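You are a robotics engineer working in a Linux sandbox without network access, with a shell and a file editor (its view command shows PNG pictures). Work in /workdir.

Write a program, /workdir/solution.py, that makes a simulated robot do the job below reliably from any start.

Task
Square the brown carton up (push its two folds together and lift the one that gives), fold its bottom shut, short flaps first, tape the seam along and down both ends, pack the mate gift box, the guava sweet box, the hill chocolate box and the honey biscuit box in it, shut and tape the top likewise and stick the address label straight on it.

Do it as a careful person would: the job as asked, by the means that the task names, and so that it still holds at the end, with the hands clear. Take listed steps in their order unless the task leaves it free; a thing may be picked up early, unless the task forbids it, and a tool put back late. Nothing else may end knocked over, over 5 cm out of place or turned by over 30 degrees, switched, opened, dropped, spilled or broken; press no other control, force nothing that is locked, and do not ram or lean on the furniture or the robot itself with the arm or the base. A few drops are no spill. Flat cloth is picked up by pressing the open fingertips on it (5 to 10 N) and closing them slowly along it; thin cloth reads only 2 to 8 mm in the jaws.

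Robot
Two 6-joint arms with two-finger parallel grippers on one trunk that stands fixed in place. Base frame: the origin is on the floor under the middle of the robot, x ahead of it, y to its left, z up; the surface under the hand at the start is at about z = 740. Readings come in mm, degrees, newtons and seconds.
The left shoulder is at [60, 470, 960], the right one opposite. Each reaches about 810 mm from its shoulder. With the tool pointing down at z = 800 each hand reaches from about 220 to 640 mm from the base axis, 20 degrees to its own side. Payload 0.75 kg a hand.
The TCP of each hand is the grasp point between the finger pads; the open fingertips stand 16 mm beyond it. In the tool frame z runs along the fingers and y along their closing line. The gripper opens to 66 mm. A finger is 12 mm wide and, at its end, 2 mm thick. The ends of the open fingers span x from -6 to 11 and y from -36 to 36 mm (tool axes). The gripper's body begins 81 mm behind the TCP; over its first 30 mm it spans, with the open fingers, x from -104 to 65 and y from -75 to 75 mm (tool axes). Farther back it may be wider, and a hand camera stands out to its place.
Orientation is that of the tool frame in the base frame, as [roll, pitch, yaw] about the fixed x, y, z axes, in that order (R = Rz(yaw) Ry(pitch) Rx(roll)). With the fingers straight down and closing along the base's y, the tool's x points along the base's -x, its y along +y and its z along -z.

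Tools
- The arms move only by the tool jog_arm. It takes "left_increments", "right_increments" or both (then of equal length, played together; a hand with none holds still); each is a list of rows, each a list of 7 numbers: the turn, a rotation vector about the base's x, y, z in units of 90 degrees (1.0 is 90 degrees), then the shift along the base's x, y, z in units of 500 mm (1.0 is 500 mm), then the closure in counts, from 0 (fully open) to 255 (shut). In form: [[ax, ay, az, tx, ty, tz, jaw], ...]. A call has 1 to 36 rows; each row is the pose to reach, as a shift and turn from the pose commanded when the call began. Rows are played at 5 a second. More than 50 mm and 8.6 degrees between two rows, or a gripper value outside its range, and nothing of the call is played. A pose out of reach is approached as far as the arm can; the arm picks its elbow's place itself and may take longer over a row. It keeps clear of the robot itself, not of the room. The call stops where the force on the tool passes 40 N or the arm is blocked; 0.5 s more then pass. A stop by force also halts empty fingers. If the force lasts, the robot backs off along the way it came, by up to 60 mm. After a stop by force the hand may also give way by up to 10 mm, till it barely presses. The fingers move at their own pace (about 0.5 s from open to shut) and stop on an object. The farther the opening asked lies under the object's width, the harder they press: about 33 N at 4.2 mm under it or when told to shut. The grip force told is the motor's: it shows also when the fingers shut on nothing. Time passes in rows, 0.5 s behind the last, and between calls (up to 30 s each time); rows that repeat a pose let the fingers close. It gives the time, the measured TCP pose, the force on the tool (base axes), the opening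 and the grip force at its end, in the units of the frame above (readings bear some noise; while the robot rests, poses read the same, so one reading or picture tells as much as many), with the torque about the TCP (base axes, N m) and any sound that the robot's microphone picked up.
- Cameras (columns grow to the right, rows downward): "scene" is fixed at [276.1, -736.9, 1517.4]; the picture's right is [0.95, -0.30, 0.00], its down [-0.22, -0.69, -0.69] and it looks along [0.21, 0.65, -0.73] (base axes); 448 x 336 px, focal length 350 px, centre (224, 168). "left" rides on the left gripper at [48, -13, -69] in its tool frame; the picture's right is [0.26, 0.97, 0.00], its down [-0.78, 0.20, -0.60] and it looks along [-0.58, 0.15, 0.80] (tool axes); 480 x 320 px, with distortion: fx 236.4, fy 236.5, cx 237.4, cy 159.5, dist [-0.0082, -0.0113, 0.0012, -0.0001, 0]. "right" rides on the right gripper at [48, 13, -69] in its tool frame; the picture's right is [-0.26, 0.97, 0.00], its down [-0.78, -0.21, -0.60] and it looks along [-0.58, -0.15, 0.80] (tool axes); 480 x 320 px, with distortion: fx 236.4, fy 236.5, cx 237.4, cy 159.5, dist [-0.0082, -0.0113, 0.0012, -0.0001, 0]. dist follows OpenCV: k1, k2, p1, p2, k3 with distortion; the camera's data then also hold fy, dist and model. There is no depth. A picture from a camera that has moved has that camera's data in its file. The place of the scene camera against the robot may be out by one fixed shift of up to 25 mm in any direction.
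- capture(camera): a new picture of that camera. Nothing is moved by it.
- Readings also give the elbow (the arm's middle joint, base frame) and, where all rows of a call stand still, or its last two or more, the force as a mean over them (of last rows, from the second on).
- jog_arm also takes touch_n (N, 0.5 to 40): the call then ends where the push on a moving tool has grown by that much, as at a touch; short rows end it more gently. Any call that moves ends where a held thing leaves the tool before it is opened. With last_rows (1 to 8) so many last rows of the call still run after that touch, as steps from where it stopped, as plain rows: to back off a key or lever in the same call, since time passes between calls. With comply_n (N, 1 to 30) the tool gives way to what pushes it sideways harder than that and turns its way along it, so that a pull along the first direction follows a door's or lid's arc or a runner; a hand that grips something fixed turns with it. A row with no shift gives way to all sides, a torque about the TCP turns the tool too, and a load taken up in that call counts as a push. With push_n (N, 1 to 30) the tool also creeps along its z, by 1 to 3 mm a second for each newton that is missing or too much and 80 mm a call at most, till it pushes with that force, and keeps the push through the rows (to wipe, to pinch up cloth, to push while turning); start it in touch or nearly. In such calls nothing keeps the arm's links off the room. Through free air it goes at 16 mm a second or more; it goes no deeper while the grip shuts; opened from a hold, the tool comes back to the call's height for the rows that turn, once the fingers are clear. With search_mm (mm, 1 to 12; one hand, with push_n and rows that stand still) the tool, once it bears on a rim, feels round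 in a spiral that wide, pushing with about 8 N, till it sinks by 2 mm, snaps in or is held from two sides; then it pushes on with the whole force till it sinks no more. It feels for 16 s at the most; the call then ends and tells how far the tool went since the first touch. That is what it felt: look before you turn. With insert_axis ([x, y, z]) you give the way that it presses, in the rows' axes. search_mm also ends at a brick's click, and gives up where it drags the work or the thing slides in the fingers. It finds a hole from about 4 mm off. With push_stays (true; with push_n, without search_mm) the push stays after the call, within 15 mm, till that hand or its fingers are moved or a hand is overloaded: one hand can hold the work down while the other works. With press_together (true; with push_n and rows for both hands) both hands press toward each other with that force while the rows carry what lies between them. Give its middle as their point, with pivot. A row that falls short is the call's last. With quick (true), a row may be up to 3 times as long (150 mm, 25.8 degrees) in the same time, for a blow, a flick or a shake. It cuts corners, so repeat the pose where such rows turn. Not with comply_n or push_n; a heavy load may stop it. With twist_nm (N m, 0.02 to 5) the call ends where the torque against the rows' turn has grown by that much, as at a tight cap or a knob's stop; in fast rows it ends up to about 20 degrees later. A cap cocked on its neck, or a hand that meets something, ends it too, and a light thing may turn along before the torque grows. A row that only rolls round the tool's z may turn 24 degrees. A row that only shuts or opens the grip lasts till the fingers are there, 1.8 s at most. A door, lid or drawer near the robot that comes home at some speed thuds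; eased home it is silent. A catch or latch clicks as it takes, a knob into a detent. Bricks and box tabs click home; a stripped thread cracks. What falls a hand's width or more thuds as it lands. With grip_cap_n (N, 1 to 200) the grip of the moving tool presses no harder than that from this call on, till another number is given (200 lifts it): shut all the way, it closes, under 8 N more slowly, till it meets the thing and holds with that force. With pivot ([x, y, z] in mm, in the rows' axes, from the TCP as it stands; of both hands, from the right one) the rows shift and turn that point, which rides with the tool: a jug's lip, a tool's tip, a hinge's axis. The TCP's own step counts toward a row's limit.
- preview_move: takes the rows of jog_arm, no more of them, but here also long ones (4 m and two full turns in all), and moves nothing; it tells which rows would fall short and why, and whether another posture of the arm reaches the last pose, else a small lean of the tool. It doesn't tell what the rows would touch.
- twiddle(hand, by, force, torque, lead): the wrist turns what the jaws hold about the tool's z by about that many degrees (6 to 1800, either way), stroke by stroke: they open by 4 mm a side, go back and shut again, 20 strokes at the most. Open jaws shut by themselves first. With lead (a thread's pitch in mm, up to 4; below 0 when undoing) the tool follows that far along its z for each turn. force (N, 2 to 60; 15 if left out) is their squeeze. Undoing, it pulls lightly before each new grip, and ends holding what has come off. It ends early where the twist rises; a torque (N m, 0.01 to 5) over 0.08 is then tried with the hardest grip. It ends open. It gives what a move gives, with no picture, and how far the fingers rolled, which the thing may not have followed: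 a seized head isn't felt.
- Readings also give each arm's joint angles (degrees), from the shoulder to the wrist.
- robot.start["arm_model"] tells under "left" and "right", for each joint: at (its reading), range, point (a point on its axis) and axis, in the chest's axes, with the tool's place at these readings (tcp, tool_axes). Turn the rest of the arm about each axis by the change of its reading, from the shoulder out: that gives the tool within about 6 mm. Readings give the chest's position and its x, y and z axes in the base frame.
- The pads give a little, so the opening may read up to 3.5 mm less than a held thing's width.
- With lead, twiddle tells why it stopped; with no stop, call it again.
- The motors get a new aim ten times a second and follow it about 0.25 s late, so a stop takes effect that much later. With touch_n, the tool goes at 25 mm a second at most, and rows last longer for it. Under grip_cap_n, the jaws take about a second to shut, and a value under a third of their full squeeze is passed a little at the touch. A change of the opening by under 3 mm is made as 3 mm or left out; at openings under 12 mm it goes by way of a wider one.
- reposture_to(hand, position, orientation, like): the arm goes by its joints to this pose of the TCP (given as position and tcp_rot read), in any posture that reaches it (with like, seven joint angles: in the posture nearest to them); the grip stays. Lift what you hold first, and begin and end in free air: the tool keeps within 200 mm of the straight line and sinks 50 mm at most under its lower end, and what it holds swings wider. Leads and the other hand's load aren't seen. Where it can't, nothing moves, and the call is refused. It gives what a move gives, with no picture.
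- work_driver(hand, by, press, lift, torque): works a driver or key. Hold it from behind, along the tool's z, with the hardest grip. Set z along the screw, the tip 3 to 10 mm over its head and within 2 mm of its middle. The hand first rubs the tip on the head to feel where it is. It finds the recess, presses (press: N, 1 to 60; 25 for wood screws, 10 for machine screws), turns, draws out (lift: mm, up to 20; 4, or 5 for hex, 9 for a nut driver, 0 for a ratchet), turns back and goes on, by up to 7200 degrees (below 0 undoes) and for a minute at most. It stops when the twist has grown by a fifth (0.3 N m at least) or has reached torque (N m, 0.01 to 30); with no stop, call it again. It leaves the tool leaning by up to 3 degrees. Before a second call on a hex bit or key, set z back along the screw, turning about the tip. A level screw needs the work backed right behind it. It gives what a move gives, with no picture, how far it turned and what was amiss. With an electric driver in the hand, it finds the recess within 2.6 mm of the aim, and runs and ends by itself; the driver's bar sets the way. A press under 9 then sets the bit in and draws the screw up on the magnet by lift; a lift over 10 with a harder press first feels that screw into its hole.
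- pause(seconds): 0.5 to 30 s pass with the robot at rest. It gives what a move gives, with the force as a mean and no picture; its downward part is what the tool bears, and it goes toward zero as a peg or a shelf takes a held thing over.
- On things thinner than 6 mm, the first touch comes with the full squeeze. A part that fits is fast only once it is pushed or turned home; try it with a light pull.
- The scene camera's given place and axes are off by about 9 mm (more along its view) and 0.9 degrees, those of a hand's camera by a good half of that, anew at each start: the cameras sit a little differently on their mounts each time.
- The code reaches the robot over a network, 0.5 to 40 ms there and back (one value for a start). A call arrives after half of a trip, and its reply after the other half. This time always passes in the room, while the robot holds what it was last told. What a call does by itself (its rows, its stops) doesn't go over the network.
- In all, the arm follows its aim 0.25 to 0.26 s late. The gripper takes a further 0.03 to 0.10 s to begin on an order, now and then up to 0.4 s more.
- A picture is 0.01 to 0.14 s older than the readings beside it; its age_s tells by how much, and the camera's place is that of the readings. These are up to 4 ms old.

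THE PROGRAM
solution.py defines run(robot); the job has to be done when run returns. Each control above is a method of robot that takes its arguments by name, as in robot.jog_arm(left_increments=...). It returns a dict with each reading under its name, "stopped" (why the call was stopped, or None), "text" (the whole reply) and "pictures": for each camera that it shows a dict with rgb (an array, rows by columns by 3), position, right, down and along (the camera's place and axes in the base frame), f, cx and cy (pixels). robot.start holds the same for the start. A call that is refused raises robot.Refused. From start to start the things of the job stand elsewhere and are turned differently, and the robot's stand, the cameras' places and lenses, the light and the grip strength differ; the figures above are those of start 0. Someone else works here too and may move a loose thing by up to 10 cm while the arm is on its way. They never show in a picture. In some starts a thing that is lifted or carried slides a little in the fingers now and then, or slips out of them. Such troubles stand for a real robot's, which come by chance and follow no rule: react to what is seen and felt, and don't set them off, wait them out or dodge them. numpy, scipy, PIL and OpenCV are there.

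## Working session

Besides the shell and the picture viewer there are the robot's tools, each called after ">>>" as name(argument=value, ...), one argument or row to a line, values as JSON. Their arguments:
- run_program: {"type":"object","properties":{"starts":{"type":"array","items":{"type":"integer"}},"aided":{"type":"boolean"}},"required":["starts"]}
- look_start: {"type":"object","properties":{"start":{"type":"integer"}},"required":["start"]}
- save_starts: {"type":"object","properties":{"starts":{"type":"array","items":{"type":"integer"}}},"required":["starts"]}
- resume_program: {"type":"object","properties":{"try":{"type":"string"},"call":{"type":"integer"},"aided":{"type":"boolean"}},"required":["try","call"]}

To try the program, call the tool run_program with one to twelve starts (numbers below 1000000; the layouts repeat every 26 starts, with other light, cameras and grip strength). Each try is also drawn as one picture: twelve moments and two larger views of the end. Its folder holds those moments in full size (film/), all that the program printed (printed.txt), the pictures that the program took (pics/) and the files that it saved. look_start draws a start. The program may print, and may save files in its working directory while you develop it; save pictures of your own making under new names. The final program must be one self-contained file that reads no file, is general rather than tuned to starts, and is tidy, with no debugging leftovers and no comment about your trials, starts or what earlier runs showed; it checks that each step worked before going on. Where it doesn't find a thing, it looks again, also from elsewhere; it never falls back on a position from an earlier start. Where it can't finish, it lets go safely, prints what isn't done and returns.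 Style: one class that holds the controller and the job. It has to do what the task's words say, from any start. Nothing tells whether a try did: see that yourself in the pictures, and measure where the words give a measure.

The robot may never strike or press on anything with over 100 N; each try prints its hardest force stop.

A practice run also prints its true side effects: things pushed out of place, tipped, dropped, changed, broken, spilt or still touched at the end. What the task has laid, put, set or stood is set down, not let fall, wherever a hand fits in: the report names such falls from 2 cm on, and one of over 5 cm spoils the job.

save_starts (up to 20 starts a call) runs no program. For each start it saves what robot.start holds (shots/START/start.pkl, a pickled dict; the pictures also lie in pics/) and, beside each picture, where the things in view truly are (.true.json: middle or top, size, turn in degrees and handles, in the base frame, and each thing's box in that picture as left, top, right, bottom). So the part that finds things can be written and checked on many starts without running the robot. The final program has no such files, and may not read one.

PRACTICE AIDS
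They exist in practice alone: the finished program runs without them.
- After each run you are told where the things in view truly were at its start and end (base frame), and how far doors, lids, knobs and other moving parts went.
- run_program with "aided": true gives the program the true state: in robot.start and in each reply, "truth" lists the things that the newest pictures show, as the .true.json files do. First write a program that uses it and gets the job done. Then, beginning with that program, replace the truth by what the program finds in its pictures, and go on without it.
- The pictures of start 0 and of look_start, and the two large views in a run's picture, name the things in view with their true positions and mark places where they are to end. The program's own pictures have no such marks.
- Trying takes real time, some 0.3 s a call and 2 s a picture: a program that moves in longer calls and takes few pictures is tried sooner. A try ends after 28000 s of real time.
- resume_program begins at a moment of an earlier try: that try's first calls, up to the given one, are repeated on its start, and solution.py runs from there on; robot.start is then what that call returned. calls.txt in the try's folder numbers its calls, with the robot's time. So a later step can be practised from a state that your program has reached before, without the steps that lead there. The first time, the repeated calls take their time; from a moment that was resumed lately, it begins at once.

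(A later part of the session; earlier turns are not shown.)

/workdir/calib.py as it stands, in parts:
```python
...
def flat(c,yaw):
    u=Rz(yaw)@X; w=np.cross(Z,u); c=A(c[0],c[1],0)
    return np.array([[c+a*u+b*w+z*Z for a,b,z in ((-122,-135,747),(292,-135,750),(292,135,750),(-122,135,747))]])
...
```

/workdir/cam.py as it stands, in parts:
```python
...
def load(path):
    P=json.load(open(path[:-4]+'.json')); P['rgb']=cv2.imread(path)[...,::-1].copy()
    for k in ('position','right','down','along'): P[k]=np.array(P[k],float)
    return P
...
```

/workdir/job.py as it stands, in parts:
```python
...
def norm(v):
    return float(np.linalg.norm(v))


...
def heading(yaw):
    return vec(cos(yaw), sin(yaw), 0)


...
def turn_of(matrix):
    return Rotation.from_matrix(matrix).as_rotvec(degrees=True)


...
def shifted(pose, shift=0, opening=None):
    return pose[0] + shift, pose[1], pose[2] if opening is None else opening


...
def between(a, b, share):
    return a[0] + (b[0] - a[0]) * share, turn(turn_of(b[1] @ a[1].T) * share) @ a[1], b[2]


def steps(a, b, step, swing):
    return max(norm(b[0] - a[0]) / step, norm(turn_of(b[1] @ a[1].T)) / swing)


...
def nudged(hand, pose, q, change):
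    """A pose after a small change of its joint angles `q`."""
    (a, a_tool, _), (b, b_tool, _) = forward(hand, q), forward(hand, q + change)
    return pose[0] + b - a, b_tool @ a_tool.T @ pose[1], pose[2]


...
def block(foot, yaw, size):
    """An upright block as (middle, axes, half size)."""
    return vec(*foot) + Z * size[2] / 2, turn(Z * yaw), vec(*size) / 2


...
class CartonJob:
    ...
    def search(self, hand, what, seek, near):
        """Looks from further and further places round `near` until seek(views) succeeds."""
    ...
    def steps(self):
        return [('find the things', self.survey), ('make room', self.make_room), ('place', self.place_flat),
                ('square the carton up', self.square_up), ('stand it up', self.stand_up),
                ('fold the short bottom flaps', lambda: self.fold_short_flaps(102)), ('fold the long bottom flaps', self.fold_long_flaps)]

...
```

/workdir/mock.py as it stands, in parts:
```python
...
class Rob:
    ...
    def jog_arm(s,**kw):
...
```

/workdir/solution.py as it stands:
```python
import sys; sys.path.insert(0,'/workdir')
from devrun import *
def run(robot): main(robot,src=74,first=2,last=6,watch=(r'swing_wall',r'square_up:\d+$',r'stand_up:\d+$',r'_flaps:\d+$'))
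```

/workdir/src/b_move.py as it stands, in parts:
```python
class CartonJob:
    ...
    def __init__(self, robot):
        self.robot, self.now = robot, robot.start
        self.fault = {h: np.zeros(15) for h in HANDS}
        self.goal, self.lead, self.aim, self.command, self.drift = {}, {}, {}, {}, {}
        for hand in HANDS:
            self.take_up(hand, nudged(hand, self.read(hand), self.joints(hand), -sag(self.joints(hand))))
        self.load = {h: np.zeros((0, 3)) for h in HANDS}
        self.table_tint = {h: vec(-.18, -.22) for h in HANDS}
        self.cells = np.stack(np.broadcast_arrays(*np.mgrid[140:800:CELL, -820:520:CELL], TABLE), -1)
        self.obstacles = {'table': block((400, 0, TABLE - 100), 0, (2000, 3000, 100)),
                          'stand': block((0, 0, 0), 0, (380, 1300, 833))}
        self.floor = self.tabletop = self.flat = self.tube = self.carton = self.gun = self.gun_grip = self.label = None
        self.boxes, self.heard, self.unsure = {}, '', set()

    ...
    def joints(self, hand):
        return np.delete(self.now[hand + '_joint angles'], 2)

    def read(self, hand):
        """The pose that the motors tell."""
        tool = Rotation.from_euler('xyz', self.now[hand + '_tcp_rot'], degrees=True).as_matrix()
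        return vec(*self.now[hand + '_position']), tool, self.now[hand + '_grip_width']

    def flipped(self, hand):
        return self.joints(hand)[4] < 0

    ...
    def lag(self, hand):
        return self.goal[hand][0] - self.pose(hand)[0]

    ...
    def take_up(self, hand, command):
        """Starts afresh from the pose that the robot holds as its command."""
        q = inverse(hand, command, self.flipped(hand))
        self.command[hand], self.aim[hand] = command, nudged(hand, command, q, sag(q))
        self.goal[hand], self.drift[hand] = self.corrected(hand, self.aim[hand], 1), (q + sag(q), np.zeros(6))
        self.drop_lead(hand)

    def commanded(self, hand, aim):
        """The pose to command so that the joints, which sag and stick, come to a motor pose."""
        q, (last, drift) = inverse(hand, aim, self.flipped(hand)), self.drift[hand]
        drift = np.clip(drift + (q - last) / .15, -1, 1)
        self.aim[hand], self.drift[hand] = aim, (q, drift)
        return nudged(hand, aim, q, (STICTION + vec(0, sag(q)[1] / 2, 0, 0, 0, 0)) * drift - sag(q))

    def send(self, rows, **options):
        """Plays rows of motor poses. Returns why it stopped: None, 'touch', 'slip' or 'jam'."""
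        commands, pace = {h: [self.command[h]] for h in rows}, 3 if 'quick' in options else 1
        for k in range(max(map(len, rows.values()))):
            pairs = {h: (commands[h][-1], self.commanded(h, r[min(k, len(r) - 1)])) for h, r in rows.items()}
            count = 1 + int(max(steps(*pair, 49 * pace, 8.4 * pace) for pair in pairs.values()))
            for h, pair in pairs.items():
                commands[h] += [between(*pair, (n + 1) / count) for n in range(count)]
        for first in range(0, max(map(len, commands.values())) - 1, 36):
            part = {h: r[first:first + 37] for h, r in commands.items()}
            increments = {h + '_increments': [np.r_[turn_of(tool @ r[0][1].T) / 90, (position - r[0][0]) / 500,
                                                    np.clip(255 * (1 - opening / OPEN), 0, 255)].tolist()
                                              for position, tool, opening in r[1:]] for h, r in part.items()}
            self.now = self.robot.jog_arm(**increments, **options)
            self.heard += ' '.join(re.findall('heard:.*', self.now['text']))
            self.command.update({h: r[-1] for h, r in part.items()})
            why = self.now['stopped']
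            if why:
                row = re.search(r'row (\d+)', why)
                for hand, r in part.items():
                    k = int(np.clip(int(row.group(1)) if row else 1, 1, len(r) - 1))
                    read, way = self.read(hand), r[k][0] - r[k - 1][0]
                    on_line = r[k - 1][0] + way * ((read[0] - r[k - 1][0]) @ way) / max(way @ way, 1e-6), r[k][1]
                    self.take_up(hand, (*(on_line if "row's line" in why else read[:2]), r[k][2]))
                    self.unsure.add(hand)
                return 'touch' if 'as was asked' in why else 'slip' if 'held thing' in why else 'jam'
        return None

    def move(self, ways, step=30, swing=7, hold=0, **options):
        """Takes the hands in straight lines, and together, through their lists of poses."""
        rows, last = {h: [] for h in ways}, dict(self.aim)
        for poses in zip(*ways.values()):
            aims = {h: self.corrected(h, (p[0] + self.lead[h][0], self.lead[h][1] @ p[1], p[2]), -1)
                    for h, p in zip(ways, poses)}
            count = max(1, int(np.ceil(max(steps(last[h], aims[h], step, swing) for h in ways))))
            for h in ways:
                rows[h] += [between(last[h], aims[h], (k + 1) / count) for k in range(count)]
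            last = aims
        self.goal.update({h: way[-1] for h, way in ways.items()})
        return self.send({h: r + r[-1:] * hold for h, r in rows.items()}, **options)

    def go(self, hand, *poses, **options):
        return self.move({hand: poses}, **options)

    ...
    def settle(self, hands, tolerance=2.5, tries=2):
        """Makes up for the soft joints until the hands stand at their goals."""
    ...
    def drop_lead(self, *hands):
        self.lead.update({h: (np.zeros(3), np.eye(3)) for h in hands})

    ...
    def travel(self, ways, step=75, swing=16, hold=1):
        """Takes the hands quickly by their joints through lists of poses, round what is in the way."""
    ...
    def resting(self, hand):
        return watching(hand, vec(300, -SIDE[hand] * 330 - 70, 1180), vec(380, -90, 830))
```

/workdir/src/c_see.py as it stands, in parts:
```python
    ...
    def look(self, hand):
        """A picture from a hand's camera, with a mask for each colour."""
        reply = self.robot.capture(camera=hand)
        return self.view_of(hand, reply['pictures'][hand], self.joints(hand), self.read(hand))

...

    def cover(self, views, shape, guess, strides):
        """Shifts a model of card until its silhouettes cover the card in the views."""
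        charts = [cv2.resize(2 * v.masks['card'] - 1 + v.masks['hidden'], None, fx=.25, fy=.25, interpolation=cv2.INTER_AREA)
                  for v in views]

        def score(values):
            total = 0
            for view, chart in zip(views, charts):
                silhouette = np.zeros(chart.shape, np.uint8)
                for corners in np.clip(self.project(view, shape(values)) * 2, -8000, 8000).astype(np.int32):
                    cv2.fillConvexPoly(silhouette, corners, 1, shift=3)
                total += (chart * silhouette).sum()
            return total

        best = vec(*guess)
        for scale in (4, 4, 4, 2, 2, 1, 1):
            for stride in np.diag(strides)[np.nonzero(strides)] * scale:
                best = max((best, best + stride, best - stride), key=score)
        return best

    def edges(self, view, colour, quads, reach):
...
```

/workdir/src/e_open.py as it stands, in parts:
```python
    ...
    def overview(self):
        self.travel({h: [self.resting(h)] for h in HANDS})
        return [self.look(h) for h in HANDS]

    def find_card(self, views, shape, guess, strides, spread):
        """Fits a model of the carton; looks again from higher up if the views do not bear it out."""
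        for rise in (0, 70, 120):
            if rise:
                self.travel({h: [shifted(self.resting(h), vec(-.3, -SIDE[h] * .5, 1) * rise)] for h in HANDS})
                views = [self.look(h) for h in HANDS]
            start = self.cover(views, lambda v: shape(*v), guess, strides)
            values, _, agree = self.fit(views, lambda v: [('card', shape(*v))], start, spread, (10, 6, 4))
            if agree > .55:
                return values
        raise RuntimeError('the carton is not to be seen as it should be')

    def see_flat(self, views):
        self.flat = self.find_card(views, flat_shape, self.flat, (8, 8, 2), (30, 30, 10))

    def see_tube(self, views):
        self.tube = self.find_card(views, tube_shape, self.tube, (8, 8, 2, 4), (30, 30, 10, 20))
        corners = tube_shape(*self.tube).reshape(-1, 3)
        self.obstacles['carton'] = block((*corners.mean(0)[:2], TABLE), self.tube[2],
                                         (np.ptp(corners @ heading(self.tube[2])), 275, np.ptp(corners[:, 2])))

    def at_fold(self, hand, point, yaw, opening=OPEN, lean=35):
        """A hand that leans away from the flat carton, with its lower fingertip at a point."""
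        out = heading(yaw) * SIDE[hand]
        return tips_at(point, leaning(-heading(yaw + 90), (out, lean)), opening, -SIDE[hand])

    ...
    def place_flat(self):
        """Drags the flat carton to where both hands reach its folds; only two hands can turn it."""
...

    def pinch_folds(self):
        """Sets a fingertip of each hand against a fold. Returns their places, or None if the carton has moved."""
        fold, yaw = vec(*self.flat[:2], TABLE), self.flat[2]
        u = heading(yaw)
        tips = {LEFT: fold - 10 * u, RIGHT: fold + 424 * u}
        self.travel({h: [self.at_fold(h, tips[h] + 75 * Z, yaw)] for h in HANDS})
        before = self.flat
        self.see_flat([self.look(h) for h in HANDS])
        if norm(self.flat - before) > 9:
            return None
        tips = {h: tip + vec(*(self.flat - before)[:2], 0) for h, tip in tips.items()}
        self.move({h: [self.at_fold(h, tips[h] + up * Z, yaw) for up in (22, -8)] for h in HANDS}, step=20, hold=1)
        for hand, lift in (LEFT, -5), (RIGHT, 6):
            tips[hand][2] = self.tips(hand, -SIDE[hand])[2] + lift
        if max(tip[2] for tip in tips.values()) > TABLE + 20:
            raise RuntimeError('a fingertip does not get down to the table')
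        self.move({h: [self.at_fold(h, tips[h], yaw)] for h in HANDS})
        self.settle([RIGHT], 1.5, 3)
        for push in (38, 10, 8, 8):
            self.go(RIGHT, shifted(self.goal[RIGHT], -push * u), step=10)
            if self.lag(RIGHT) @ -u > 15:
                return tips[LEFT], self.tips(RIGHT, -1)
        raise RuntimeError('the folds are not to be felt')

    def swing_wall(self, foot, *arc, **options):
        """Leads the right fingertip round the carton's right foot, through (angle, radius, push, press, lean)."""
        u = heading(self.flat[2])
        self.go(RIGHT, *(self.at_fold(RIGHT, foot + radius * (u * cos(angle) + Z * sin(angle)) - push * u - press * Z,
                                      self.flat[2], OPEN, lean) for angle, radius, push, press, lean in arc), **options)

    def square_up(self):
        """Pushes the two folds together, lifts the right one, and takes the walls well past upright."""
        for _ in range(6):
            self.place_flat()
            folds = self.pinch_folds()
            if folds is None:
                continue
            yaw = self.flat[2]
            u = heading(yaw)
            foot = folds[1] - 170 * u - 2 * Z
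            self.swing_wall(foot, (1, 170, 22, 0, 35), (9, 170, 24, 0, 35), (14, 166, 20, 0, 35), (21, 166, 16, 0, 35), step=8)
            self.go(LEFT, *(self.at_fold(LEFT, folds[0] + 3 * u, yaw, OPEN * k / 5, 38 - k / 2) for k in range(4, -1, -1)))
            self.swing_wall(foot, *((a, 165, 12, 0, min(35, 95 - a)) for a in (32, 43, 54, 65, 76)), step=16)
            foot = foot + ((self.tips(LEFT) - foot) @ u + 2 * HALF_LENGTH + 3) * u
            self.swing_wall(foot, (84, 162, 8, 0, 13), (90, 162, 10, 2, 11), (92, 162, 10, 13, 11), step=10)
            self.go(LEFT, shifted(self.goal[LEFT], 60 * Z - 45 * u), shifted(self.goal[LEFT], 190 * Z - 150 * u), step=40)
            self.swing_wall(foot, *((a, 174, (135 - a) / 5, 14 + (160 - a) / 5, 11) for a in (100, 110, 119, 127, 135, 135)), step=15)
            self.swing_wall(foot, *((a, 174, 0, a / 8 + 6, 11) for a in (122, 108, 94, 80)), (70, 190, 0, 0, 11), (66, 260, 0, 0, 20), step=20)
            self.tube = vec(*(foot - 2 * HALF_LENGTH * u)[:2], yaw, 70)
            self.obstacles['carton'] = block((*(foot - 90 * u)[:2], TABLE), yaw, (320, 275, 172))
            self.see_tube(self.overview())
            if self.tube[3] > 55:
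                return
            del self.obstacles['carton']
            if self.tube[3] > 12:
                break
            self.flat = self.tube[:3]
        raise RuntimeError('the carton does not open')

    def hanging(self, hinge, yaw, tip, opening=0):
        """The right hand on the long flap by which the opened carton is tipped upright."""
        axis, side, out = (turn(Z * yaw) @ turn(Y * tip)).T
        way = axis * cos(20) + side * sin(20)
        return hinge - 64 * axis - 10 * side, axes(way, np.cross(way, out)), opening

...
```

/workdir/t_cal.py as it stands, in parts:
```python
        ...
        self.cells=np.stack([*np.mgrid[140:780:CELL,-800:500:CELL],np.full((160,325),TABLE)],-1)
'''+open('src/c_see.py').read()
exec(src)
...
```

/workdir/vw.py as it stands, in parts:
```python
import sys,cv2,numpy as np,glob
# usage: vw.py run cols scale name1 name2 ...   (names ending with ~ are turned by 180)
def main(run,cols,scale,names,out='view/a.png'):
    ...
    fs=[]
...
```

```bash
cd /workdir; for r in 066 067 068 069; do echo == $r; head -4 runs/${r}_start13/solution.py | tail -1; done; for r in 068 069; do echo == $r; cat runs/${r}_start13/solution.py | cut -c1-260; cat runs/${r}_start13/printed.txt | cut -c1-170; done
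```

```text
== 066
    d=Dev(robot,(42,80))
== 067
    d=Dev(robot,(47,84)); d.lax=1
== 068
    d=Dev(robot,(67,92)); d.lax=1
== 069
    d=Dev(robot); d.lax=1; rng=np.random.default_rng(startno()); out=[]; t0=time.time()
== 068
import sys; sys.path.insert(0,'/workdir')
from dev import *
def run(robot):
    d=Dev(robot,(67,92)); d.lax=1
    c,n=A(371.5,-71,927),Rz(-5)@X; l=np.cross(Z,n)
    h='right'
    S=lambda *a,**k: straddle(c,n,-l,*a,s=55,**k)
    d.go('left',hold(c,l,n,-38),step=6); d.state('held')
    off=None
    for k,seq in enumerate([((35,-6,28),(52,-6,28)),((70,-6,28),(87,-6,28)),((98,-2,22),(110,4,12)),((120,2,4),(122,-3,0))]):
        off=d.follow({h:[S(*a) for a in seq]},off,log=True,gain=0.5,fmax=28); d.state('%d'%seq[-1][0],pic='a%d'%(k+2)); d.show('left')
        if not off: break
#93  l p [363.7   5.6 918. ] e [ 0.1 -5.7 17.7] [-2.2 -0.9  1.1] F [ 0.   0.2 11.3] w 0.0 q [46 26 94 58 40  2]
#94 held front [286.0, -62.0, 876.0] -95.0 90 bbf 0 bw 92 fbf -1 ftf 1 lbf 115 ltf -0 lw 88 rbf 90 rw 88
   #95 r miss [ 4.6 -0.8  1.7] off [-2.3  0.4 -0.8] F [ 0.4 -1.4  3. ]
   #96 r miss [ 6.1 -0.4 -4.6] off [-5.3  0.6  1.5] F [7.2 5.4 2.5]
#97 52 front [278.0, -61.0, 876.0] -99.0 90 bbf 6 bw 89 fbf -1 ftf 1 lbf 116 ltf -0 lw 91 rbf 98 rw 91
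#97  l p [363.9   5.5 917.7] e [ 0.3 -5.8 17.4] [-2.2 -0.9  1.1] F [-0.2 -0.6 11.5] w 0.0 q [46 26 94 58 40  2]
   #98 r miss [ 6.6 -5.  -4.3] off [-8.7  3.1  3.6] F [8.5 4.3 0.5]
   #99 r miss [ 6.1 -6.  -4.4] off [-11.7   6.1   5.8] F [ 9.2  2.5 -1.7]
#100 87 front [264.0, -57.0, 876.0] -104.0 90 bbf 15 bw 88 fbf -1 ftf 4 lbf 116 ltf -0 lw 92 rbf 98 rw 92
#100  l p [357.4   2.  917.4] e [-6.2 -9.3 17.1] [-2.2 -1.2 -0.1] F [-2.5 -0.4 12.2] w 0.0 q [46 26 94 58 40  1]
   #101 r miss [-2.9 -1.9 -4.1] off [-10.3   7.1   7.9] F [ 1.2 -1.7 -2. ]
   #102 r miss [-6.1  3.8  5.6] off [-7.2  5.1  5. ] F [-2.9 -5.7 -0.6]
#103 110 front [251.0, -33.0, 878.0] -113.0 90 bbf 8 btf 0 bw 88 fbf -1 ftf 3 lbf 115 ltf -0 lw 92 rbf 94 rw 92
#103  l p [359.6   3.4 915.9] e [-4.  -7.9 15.6] [-2.  -1.3  0.1] F [-0.3 -0.5  9.5] w 0.0 q [46 26 94 58 40  1]
   #104 r miss [-0.4  2.6  6. ] off [-7.   3.8  2.1] F [-1.3 -5.4  1.6]
   #105 r miss [1.2 1.2 4.6] off [-7.6  3.2 -0.3] F [ 1.1 -2.9  2.7]
#106 122 front [249.0, -28.0, 876.0] -114.0 90 bbf 6 btf 0 bw 88 fbf -1 ftf 3 lbf 116 ltf -0 lw 92 rbf 93 rw 92
#106  l p [359.7   3.6 915.4] e [-3.9 -7.7 15.1] [-2.  -1.3  0.1] F [-1.5 -0.3  9.4] w 0.0 q [46 26 94 58 40  1]
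== 069
import sys; sys.path.insert(0,'/workdir')
from dev import *
def run(robot):
    d=Dev(robot); d.lax=1; rng=np.random.default_rng(startno()); out=[]; t0=time.time()
    at=A(430,130,760)
    def pick(h):
        while True:
            eye=A(rng.uniform(230,560),rng.uniform(0,400) if h=='left' else rng.uniform(-330,-20),rng.uniform(960,1200))
            p,R=d.lookpose(h,eye,at,tilt=rng.uniform(20,40),roll=rng.uniform(-110,110))
            if margin(ik(h,p,R))>12 and abs(ik(h,p,R)[4])>15 and p[2]>900 and (p[1]>20 if h=='left' else p[1]<-20) and R[2,2]<0.1 and (p+R@A(-120,0,-120))[2]>880: return p,R
    for h,o in (('left','right'),('right','left')):
        d.jgo(o,A(330,-SIDE[o]*520,1100),frame(-Z,Y),quiet=True)
        for k in range(14):
            d.jgo(h,*pick(h),quiet=True); P=d.cap(h)
            out.append(dict(h=h,P=P,truth=d.last['truth'],q=d.q(h),pose=d.pose(h)))
    pickle.dump(out,open('cal.pkl','wb')); print(time.time()-t0,d.r['time_s']); print(out[0]['truth'][:2])
234.52593445777893 84.5
[{'name': 'brown carton', 'centre': [417.0, -67.0, 742.0], 'size': [240.0, 101.0, 4.0], 'yaw': -90.0, 'tilt': 0, 'foot_top_z': [740.0, 743.0]}, {'name': 'mate gift box', 
```

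```bash
cd /workdir; python3 vw.py 75 4 0.8 p219 p223 p225 p227 p230 p237 p240 p246
```

```text
(no output)
```

View /workdir/view/a.png

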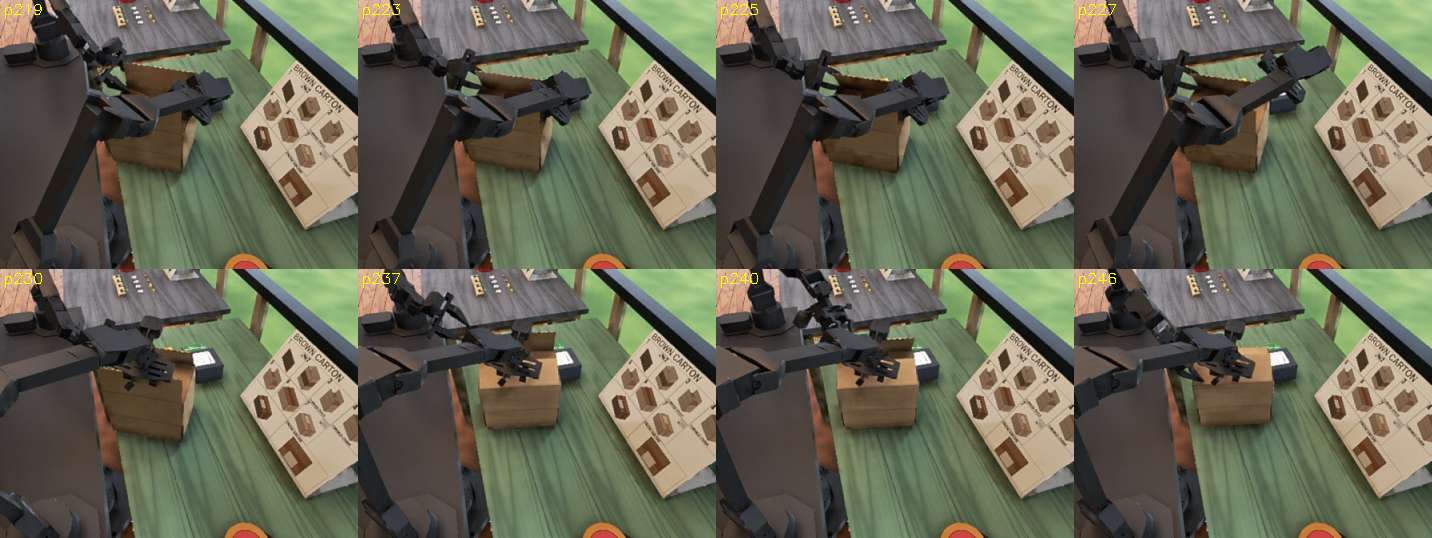

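```bash
cd /workdir; python3 vw.py 75 2 0.8 f180 f181 f197 f198
```

```text
(no output)
```

View /workdir/view/a.png

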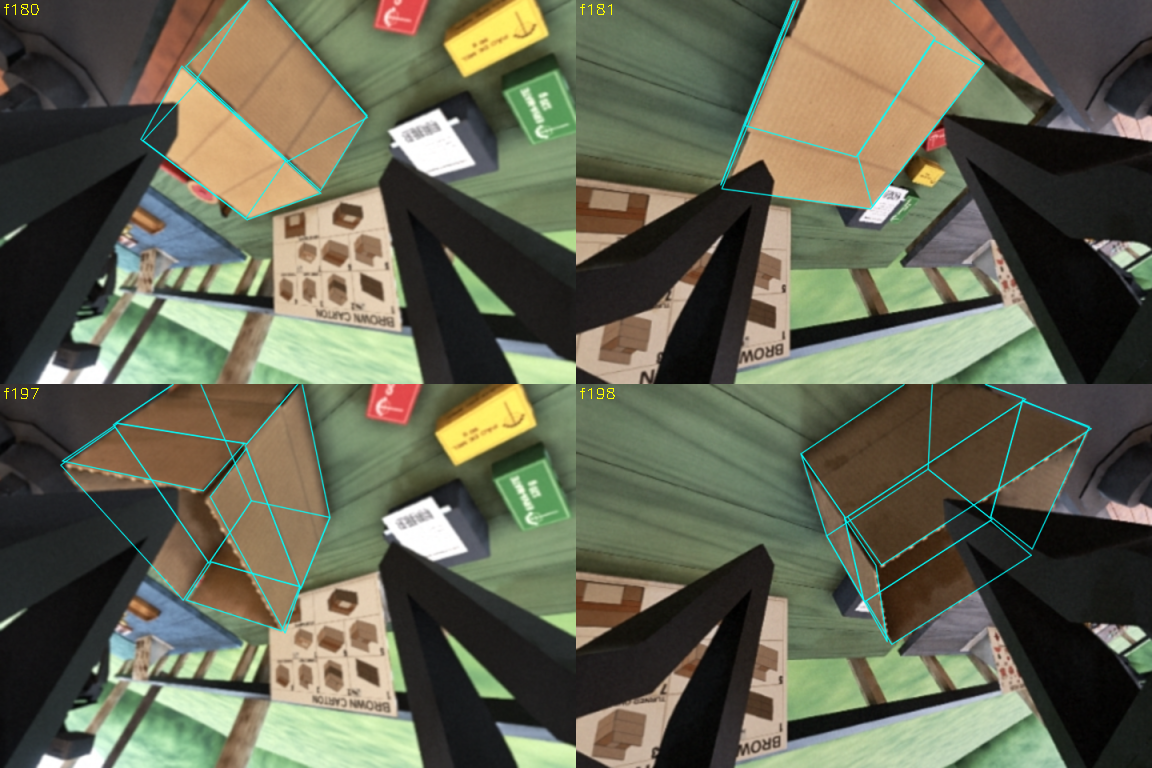

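```bash
cd /workdir; python3 - <<'E'
p='src/e_open.py'; s=open(p).read()
a=s.index('    def pinch_folds'); b=s.index('    def hanging')
s=s[:a]+'''    def pinch_folds(self):
        """Sets a fingertip of each hand against a fold. Returns the right one's place, or None if the carton has moved."""
        fold, yaw = vec(*self.flat[:2], TABLE), self.flat[2]
        u = heading(yaw)

        def poses(up):
            return {LEFT: [self.at_fold(LEFT, tips[LEFT] + z * Z, yaw, 0, 38) for z in up],
                    RIGHT: [self.at_fold(RIGHT, tips[RIGHT] + z * Z, yaw) for z in up]}

        tips = {LEFT: fold - 12 * u, RIGHT: fold + 424 * u}
        self.travel(poses([75]))
        before = self.flat
        self.see_flat([self.look(h) for h in HANDS])
        if norm(self.flat - before) > 9:
            return None
        tips = {h: tip + vec(*(self.flat - before)[:2], 0) for h, tip in tips.items()}
        self.move(poses([22, -6]), step=20, hold=1)
        for hand, lift in (LEFT, -4), (RIGHT, 6):
            tips[hand][2] = self.tips(hand, -SIDE[hand])[2] + lift
        if max(tip[2] for tip in tips.values()) > TABLE + 20:
            raise RuntimeError('a fingertip does not get down to the table')
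        self.move(poses([0]))
        self.settle([RIGHT], 1.5, 3)
        for push in (40, 10, 8, 8):
            self.go(RIGHT, shifted(self.goal[RIGHT], -push * u), step=10)
            if self.lag(RIGHT) @ -u > 15:
                return self.tips(RIGHT, -1)
        raise RuntimeError('the folds are not to be felt')

    def swing_wall(self, foot, *arc, **options):
        """Leads the right fingertip round the carton's right foot, through (angle, radius, push, press, lean)."""
        u = heading(self.flat[2])
        self.go(RIGHT, *(self.at_fold(RIGHT, foot + radius * (u * cos(angle) + Z * sin(angle)) - push * u - press * Z,
                                      self.flat[2], OPEN, lean) for angle, radius, push, press, lean in arc), **options)

    def square_up(self):
        """Pushes the two folds together, lifts the right one, and takes the walls well past upright."""
        for attempt in range(6):
            self.place_flat()
            fold = self.pinch_folds()
            if fold is None:
                continue
            yaw = self.flat[2]
            u = heading(yaw)
            foot, push = fold - 170 * u - 2 * Z, 40 + 4 * attempt
            self.swing_wall(foot, (1, 170, 22, 0, 35), (9, 170, 26, 0, 35), step=8)
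            self.lead[LEFT] = self.lag(LEFT) * (1, 1, 0), np.eye(3)
            self.move({LEFT: [self.goal[LEFT]], RIGHT: [shifted(self.goal[RIGHT], (26 - push) * u)]}, step=5, hold=1)
            self.swing_wall(foot, (15, 166, push - 6, 0, 35), (22, 166, 22, 0, 35), step=8)
            self.drop_lead(LEFT)
            self.go(LEFT, self.goal[LEFT])
            self.swing_wall(foot, *((a, 165, 12, 0, min(35, 95 - a)) for a in (32, 43, 54, 65, 76)), step=16)
            foot = foot + ((self.tips(LEFT) - foot) @ u + 2 * HALF_LENGTH + 3) * u
            self.swing_wall(foot, (84, 163, 8, 0, 11), (92, 163, 10, 2, 7), step=10)
            press = np.clip(13 + self.lag(RIGHT)[2], -6, 8)
            self.go(RIGHT, shifted(self.goal[RIGHT], -press * Z))
            self.go(LEFT, shifted(self.goal[LEFT], 60 * Z - 45 * u), shifted(self.goal[LEFT], 190 * Z - 150 * u), step=40)
            self.swing_wall(foot, *((a, 174, (135 - a) / 5, press + (210 - a) / 9, 7) for a in (100, 110, 119, 127, 135, 135)), step=15)
            self.swing_wall(foot, *((a, 174, 0, press + 7, 7) for a in (122, 108, 94, 82)), (74, 190, 0, 0, 7), (68, 260, 0, 0, 20), step=20)
            self.see_tube(self.overview(), [(*(foot - 2 * HALF_LENGTH * u)[:2], yaw, angle) for angle in (70, 35, 3)])
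            if self.tube[3] > 55:
                return
            del self.obstacles['carton']
            if self.tube[3] > 12:
                break
            self.flat = self.tube[:3]
        raise RuntimeError('the carton does not open')

'''+s[b:]
s=s.replace('''    def find_card(self, views, shape, guess, strides, spread):''','''    def find_card(self, views, shape, guesses, strides, spread):''')
s=s.replace("start = self.cover(views, lambda v: shape(*v), guess, strides)","start = self.cover(views, lambda v: shape(*v), guesses, strides)")
s=s.replace("flat_shape, self.flat, (8","flat_shape, [self.flat], (8")
s=s.replace('''    def see_tube(self, views):
        self.tube = self.find_card(views, tube_shape, self.tube,''','''    def see_tube(self, views, guesses):
        self.tube = self.find_card(views, tube_shape, guesses,''')
s=s.replace("            self.see_tube(self.overview())\n        else","            self.see_tube(self.overview(), [self.tube])\n        else")
s=s.replace("""            self.swing_wall(foot, *((a, 174, 0, press + 7, 7)""","""            self.obstacles['carton'] = block((*(foot - 90 * u)[:2], TABLE), yaw, (320, 275, 172))
            self.swing_wall(foot, *((a, 174, 0, press + 7, 7)""")
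open(p,'w').write(s)

p='src/c_see.py'; s=open(p).read()
s=s.replace("def cover(self, views, shape, guess, strides):","def cover(self, views, shape, guesses, strides):")
s=s.replace('''        best = vec(*guess)
        for scale in (4, 4, 4, 2, 2, 1, 1):
            for stride in np.diag(strides)[np.nonzero(strides)] * scale:
                best = max((best, best + stride, best - stride), key=score)
        return best
''','''        def climb(best):
            for scale in (4, 4, 4, 2, 2, 1, 1):
                for stride in np.diag(strides)[np.nonzero(strides)] * scale:
                    best = max((best, best + stride, best - stride), key=score)
            return best

        return max((climb(vec(*guess)) for guess in guesses), key=score)
''')
open(p,'w').write(s)

p='src/b_move.py'; s=open(p).read()
a=s.index('    def send('); b=s.index('    def move(')
s=s[:a]+'''    def send(self, rows, **options):
        """Plays rows of motor poses. Returns why it stopped: None, 'touch', 'slip' or 'jam'."""
        pace, last, queue = 3 if 'quick' in options else 1, self.command, []
        for k in range(max(map(len, rows.values()))):
            row = {h: self.commanded(h, r[min(k, len(r) - 1)]) for h, r in rows.items()}
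            queue, last = queue + [row], row
        while queue:
            part, done = [self.command], []
            for k, row in enumerate(queue):
                count = 1 + int(max(steps(part[-1][h], row[h], 49 * pace, 8.4 * pace) for h in row))
                part, done = part + [{h: between(part[-1][h], row[h], (n + 1) / count) for h in row} for n in range(count)], done + [k] * count
            increments = {h + '_increments': [np.r_[turn_of(r[h][1] @ part[0][h][1].T) / 90, (r[h][0] - part[0][h][0]) / 500,
                                                    np.clip(255 * (1 - r[h][2] / OPEN), 0, 255)].tolist()
                                              for r in part[1:37]] for h in rows}
            self.now = self.robot.jog_arm(**increments, **options)
            self.heard += ' '.join(re.findall('heard:.*', self.now['text']))
            why = self.now['stopped']
            if not why:
                self.command = self.command | part[:37][-1]
                queue = queue[done[36]:] if len(done) > 36 else []
                continue
            number = re.search(r'row (\\d+)', why)
            k = int(np.clip(int(number.group(1)) if number else 1, 1, len(done)))
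            self.command = self.command | part[k]
            for hand in HANDS:
                self.command[hand] = shifted(self.unsagged(hand), 0, self.command[hand][2])
                self.unsure.add(hand)
            if 'held thing' in why and not any(len(self.load[h]) for h in HANDS):
                queue = queue[done[k - 1] + 1:] or queue[-1:]
                continue
            for hand in rows:
                self.take_up(hand, self.command[hand])
            return 'touch' if 'as was asked' in why else 'slip' if 'held thing' in why else 'jam'
        return None

'''+s[b:]
s=s.replace('''        pace, last, queue = 3 if 'quick' in options else 1, self.command, []
        for k in range(max(map(len, rows.values()))):
            row = {h: self.commanded(h, r[min(k, len(r) - 1)]) for h, r in rows.items()}
            queue, last = queue + [row], row
''','''        pace = 3 if 'quick' in options else 1
        queue = [{h: self.commanded(h, r[min(k, len(r) - 1)]) for h, r in rows.items()} for k in range(max(map(len, rows.values())))]
''')
s=s.replace("self.take_up(hand, nudged(hand, self.read(hand), self.joints(hand), -sag(self.joints(hand))))","self.take_up(hand, self.unsagged(hand))")
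s=s.replace('''    def flipped(self, hand):''','''    def unsagged(self, hand):
        """The command that would hold the hand where it is."""
        return nudged(hand, self.read(hand), self.joints(hand), -sag(self.joints(hand)))

    def flipped(self, hand):''')
s=s.replace("vec(380, -90, 830))","vec(345, -90, 845))")
open(p,'w').write(s)
E
grep -n "row's line\|commanded pose" -rh runs/*/printed.txt | sed 's/^[0-9]*: *//; s/[0-9.]\+/N/g' | sort | uniq -c | sort -rn | cut -c1-330 | head -20
```

```text
      5 STOP stopped in row N (right hand): the force on the tool passed its limit at N N (the readings are from after the stop); the commanded pose is now the measured one
      3 STOP stopped in row N (right hand): the arm was blocked (hand on something outside); the commanded pose is now the measured one
      3 STOP stopped in row N (left hand): the force on the tool passed its limit at N N (the readings are from after the stop); the commanded pose is now the measured one
      2 STOP stopped in row N (right hand): the held thing left the tool; the commanded pose is now the measured one
      1 ["stopped in row N (right hand): the force on the tool changed by as much as was asked; the commanded pose now lies on the row's line, as far along as the tool got"]
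      1 ["stopped in row N (left hand): the force on the tool changed by as much as was asked; the commanded pose now lies on the row's line, as far along as the tool got"]
      1 STOP stopped in row N (right hand): the force on the tool changed by as much as was asked; the commanded pose now lies on the row's line, as far along as the tool got
      1 STOP stopped in row N (right hand): the arm was blocked (hand on the other arm); the commanded pose is now the measured one
      1 STOP stopped in row N (left hand): the held thing left the tool; the commanded pose is now the measured one
      1 STOP stopped in row N (left hand): the force on the tool changed by as much as was asked; the commanded pose now lies on the row's line, as far along as the tool got
```

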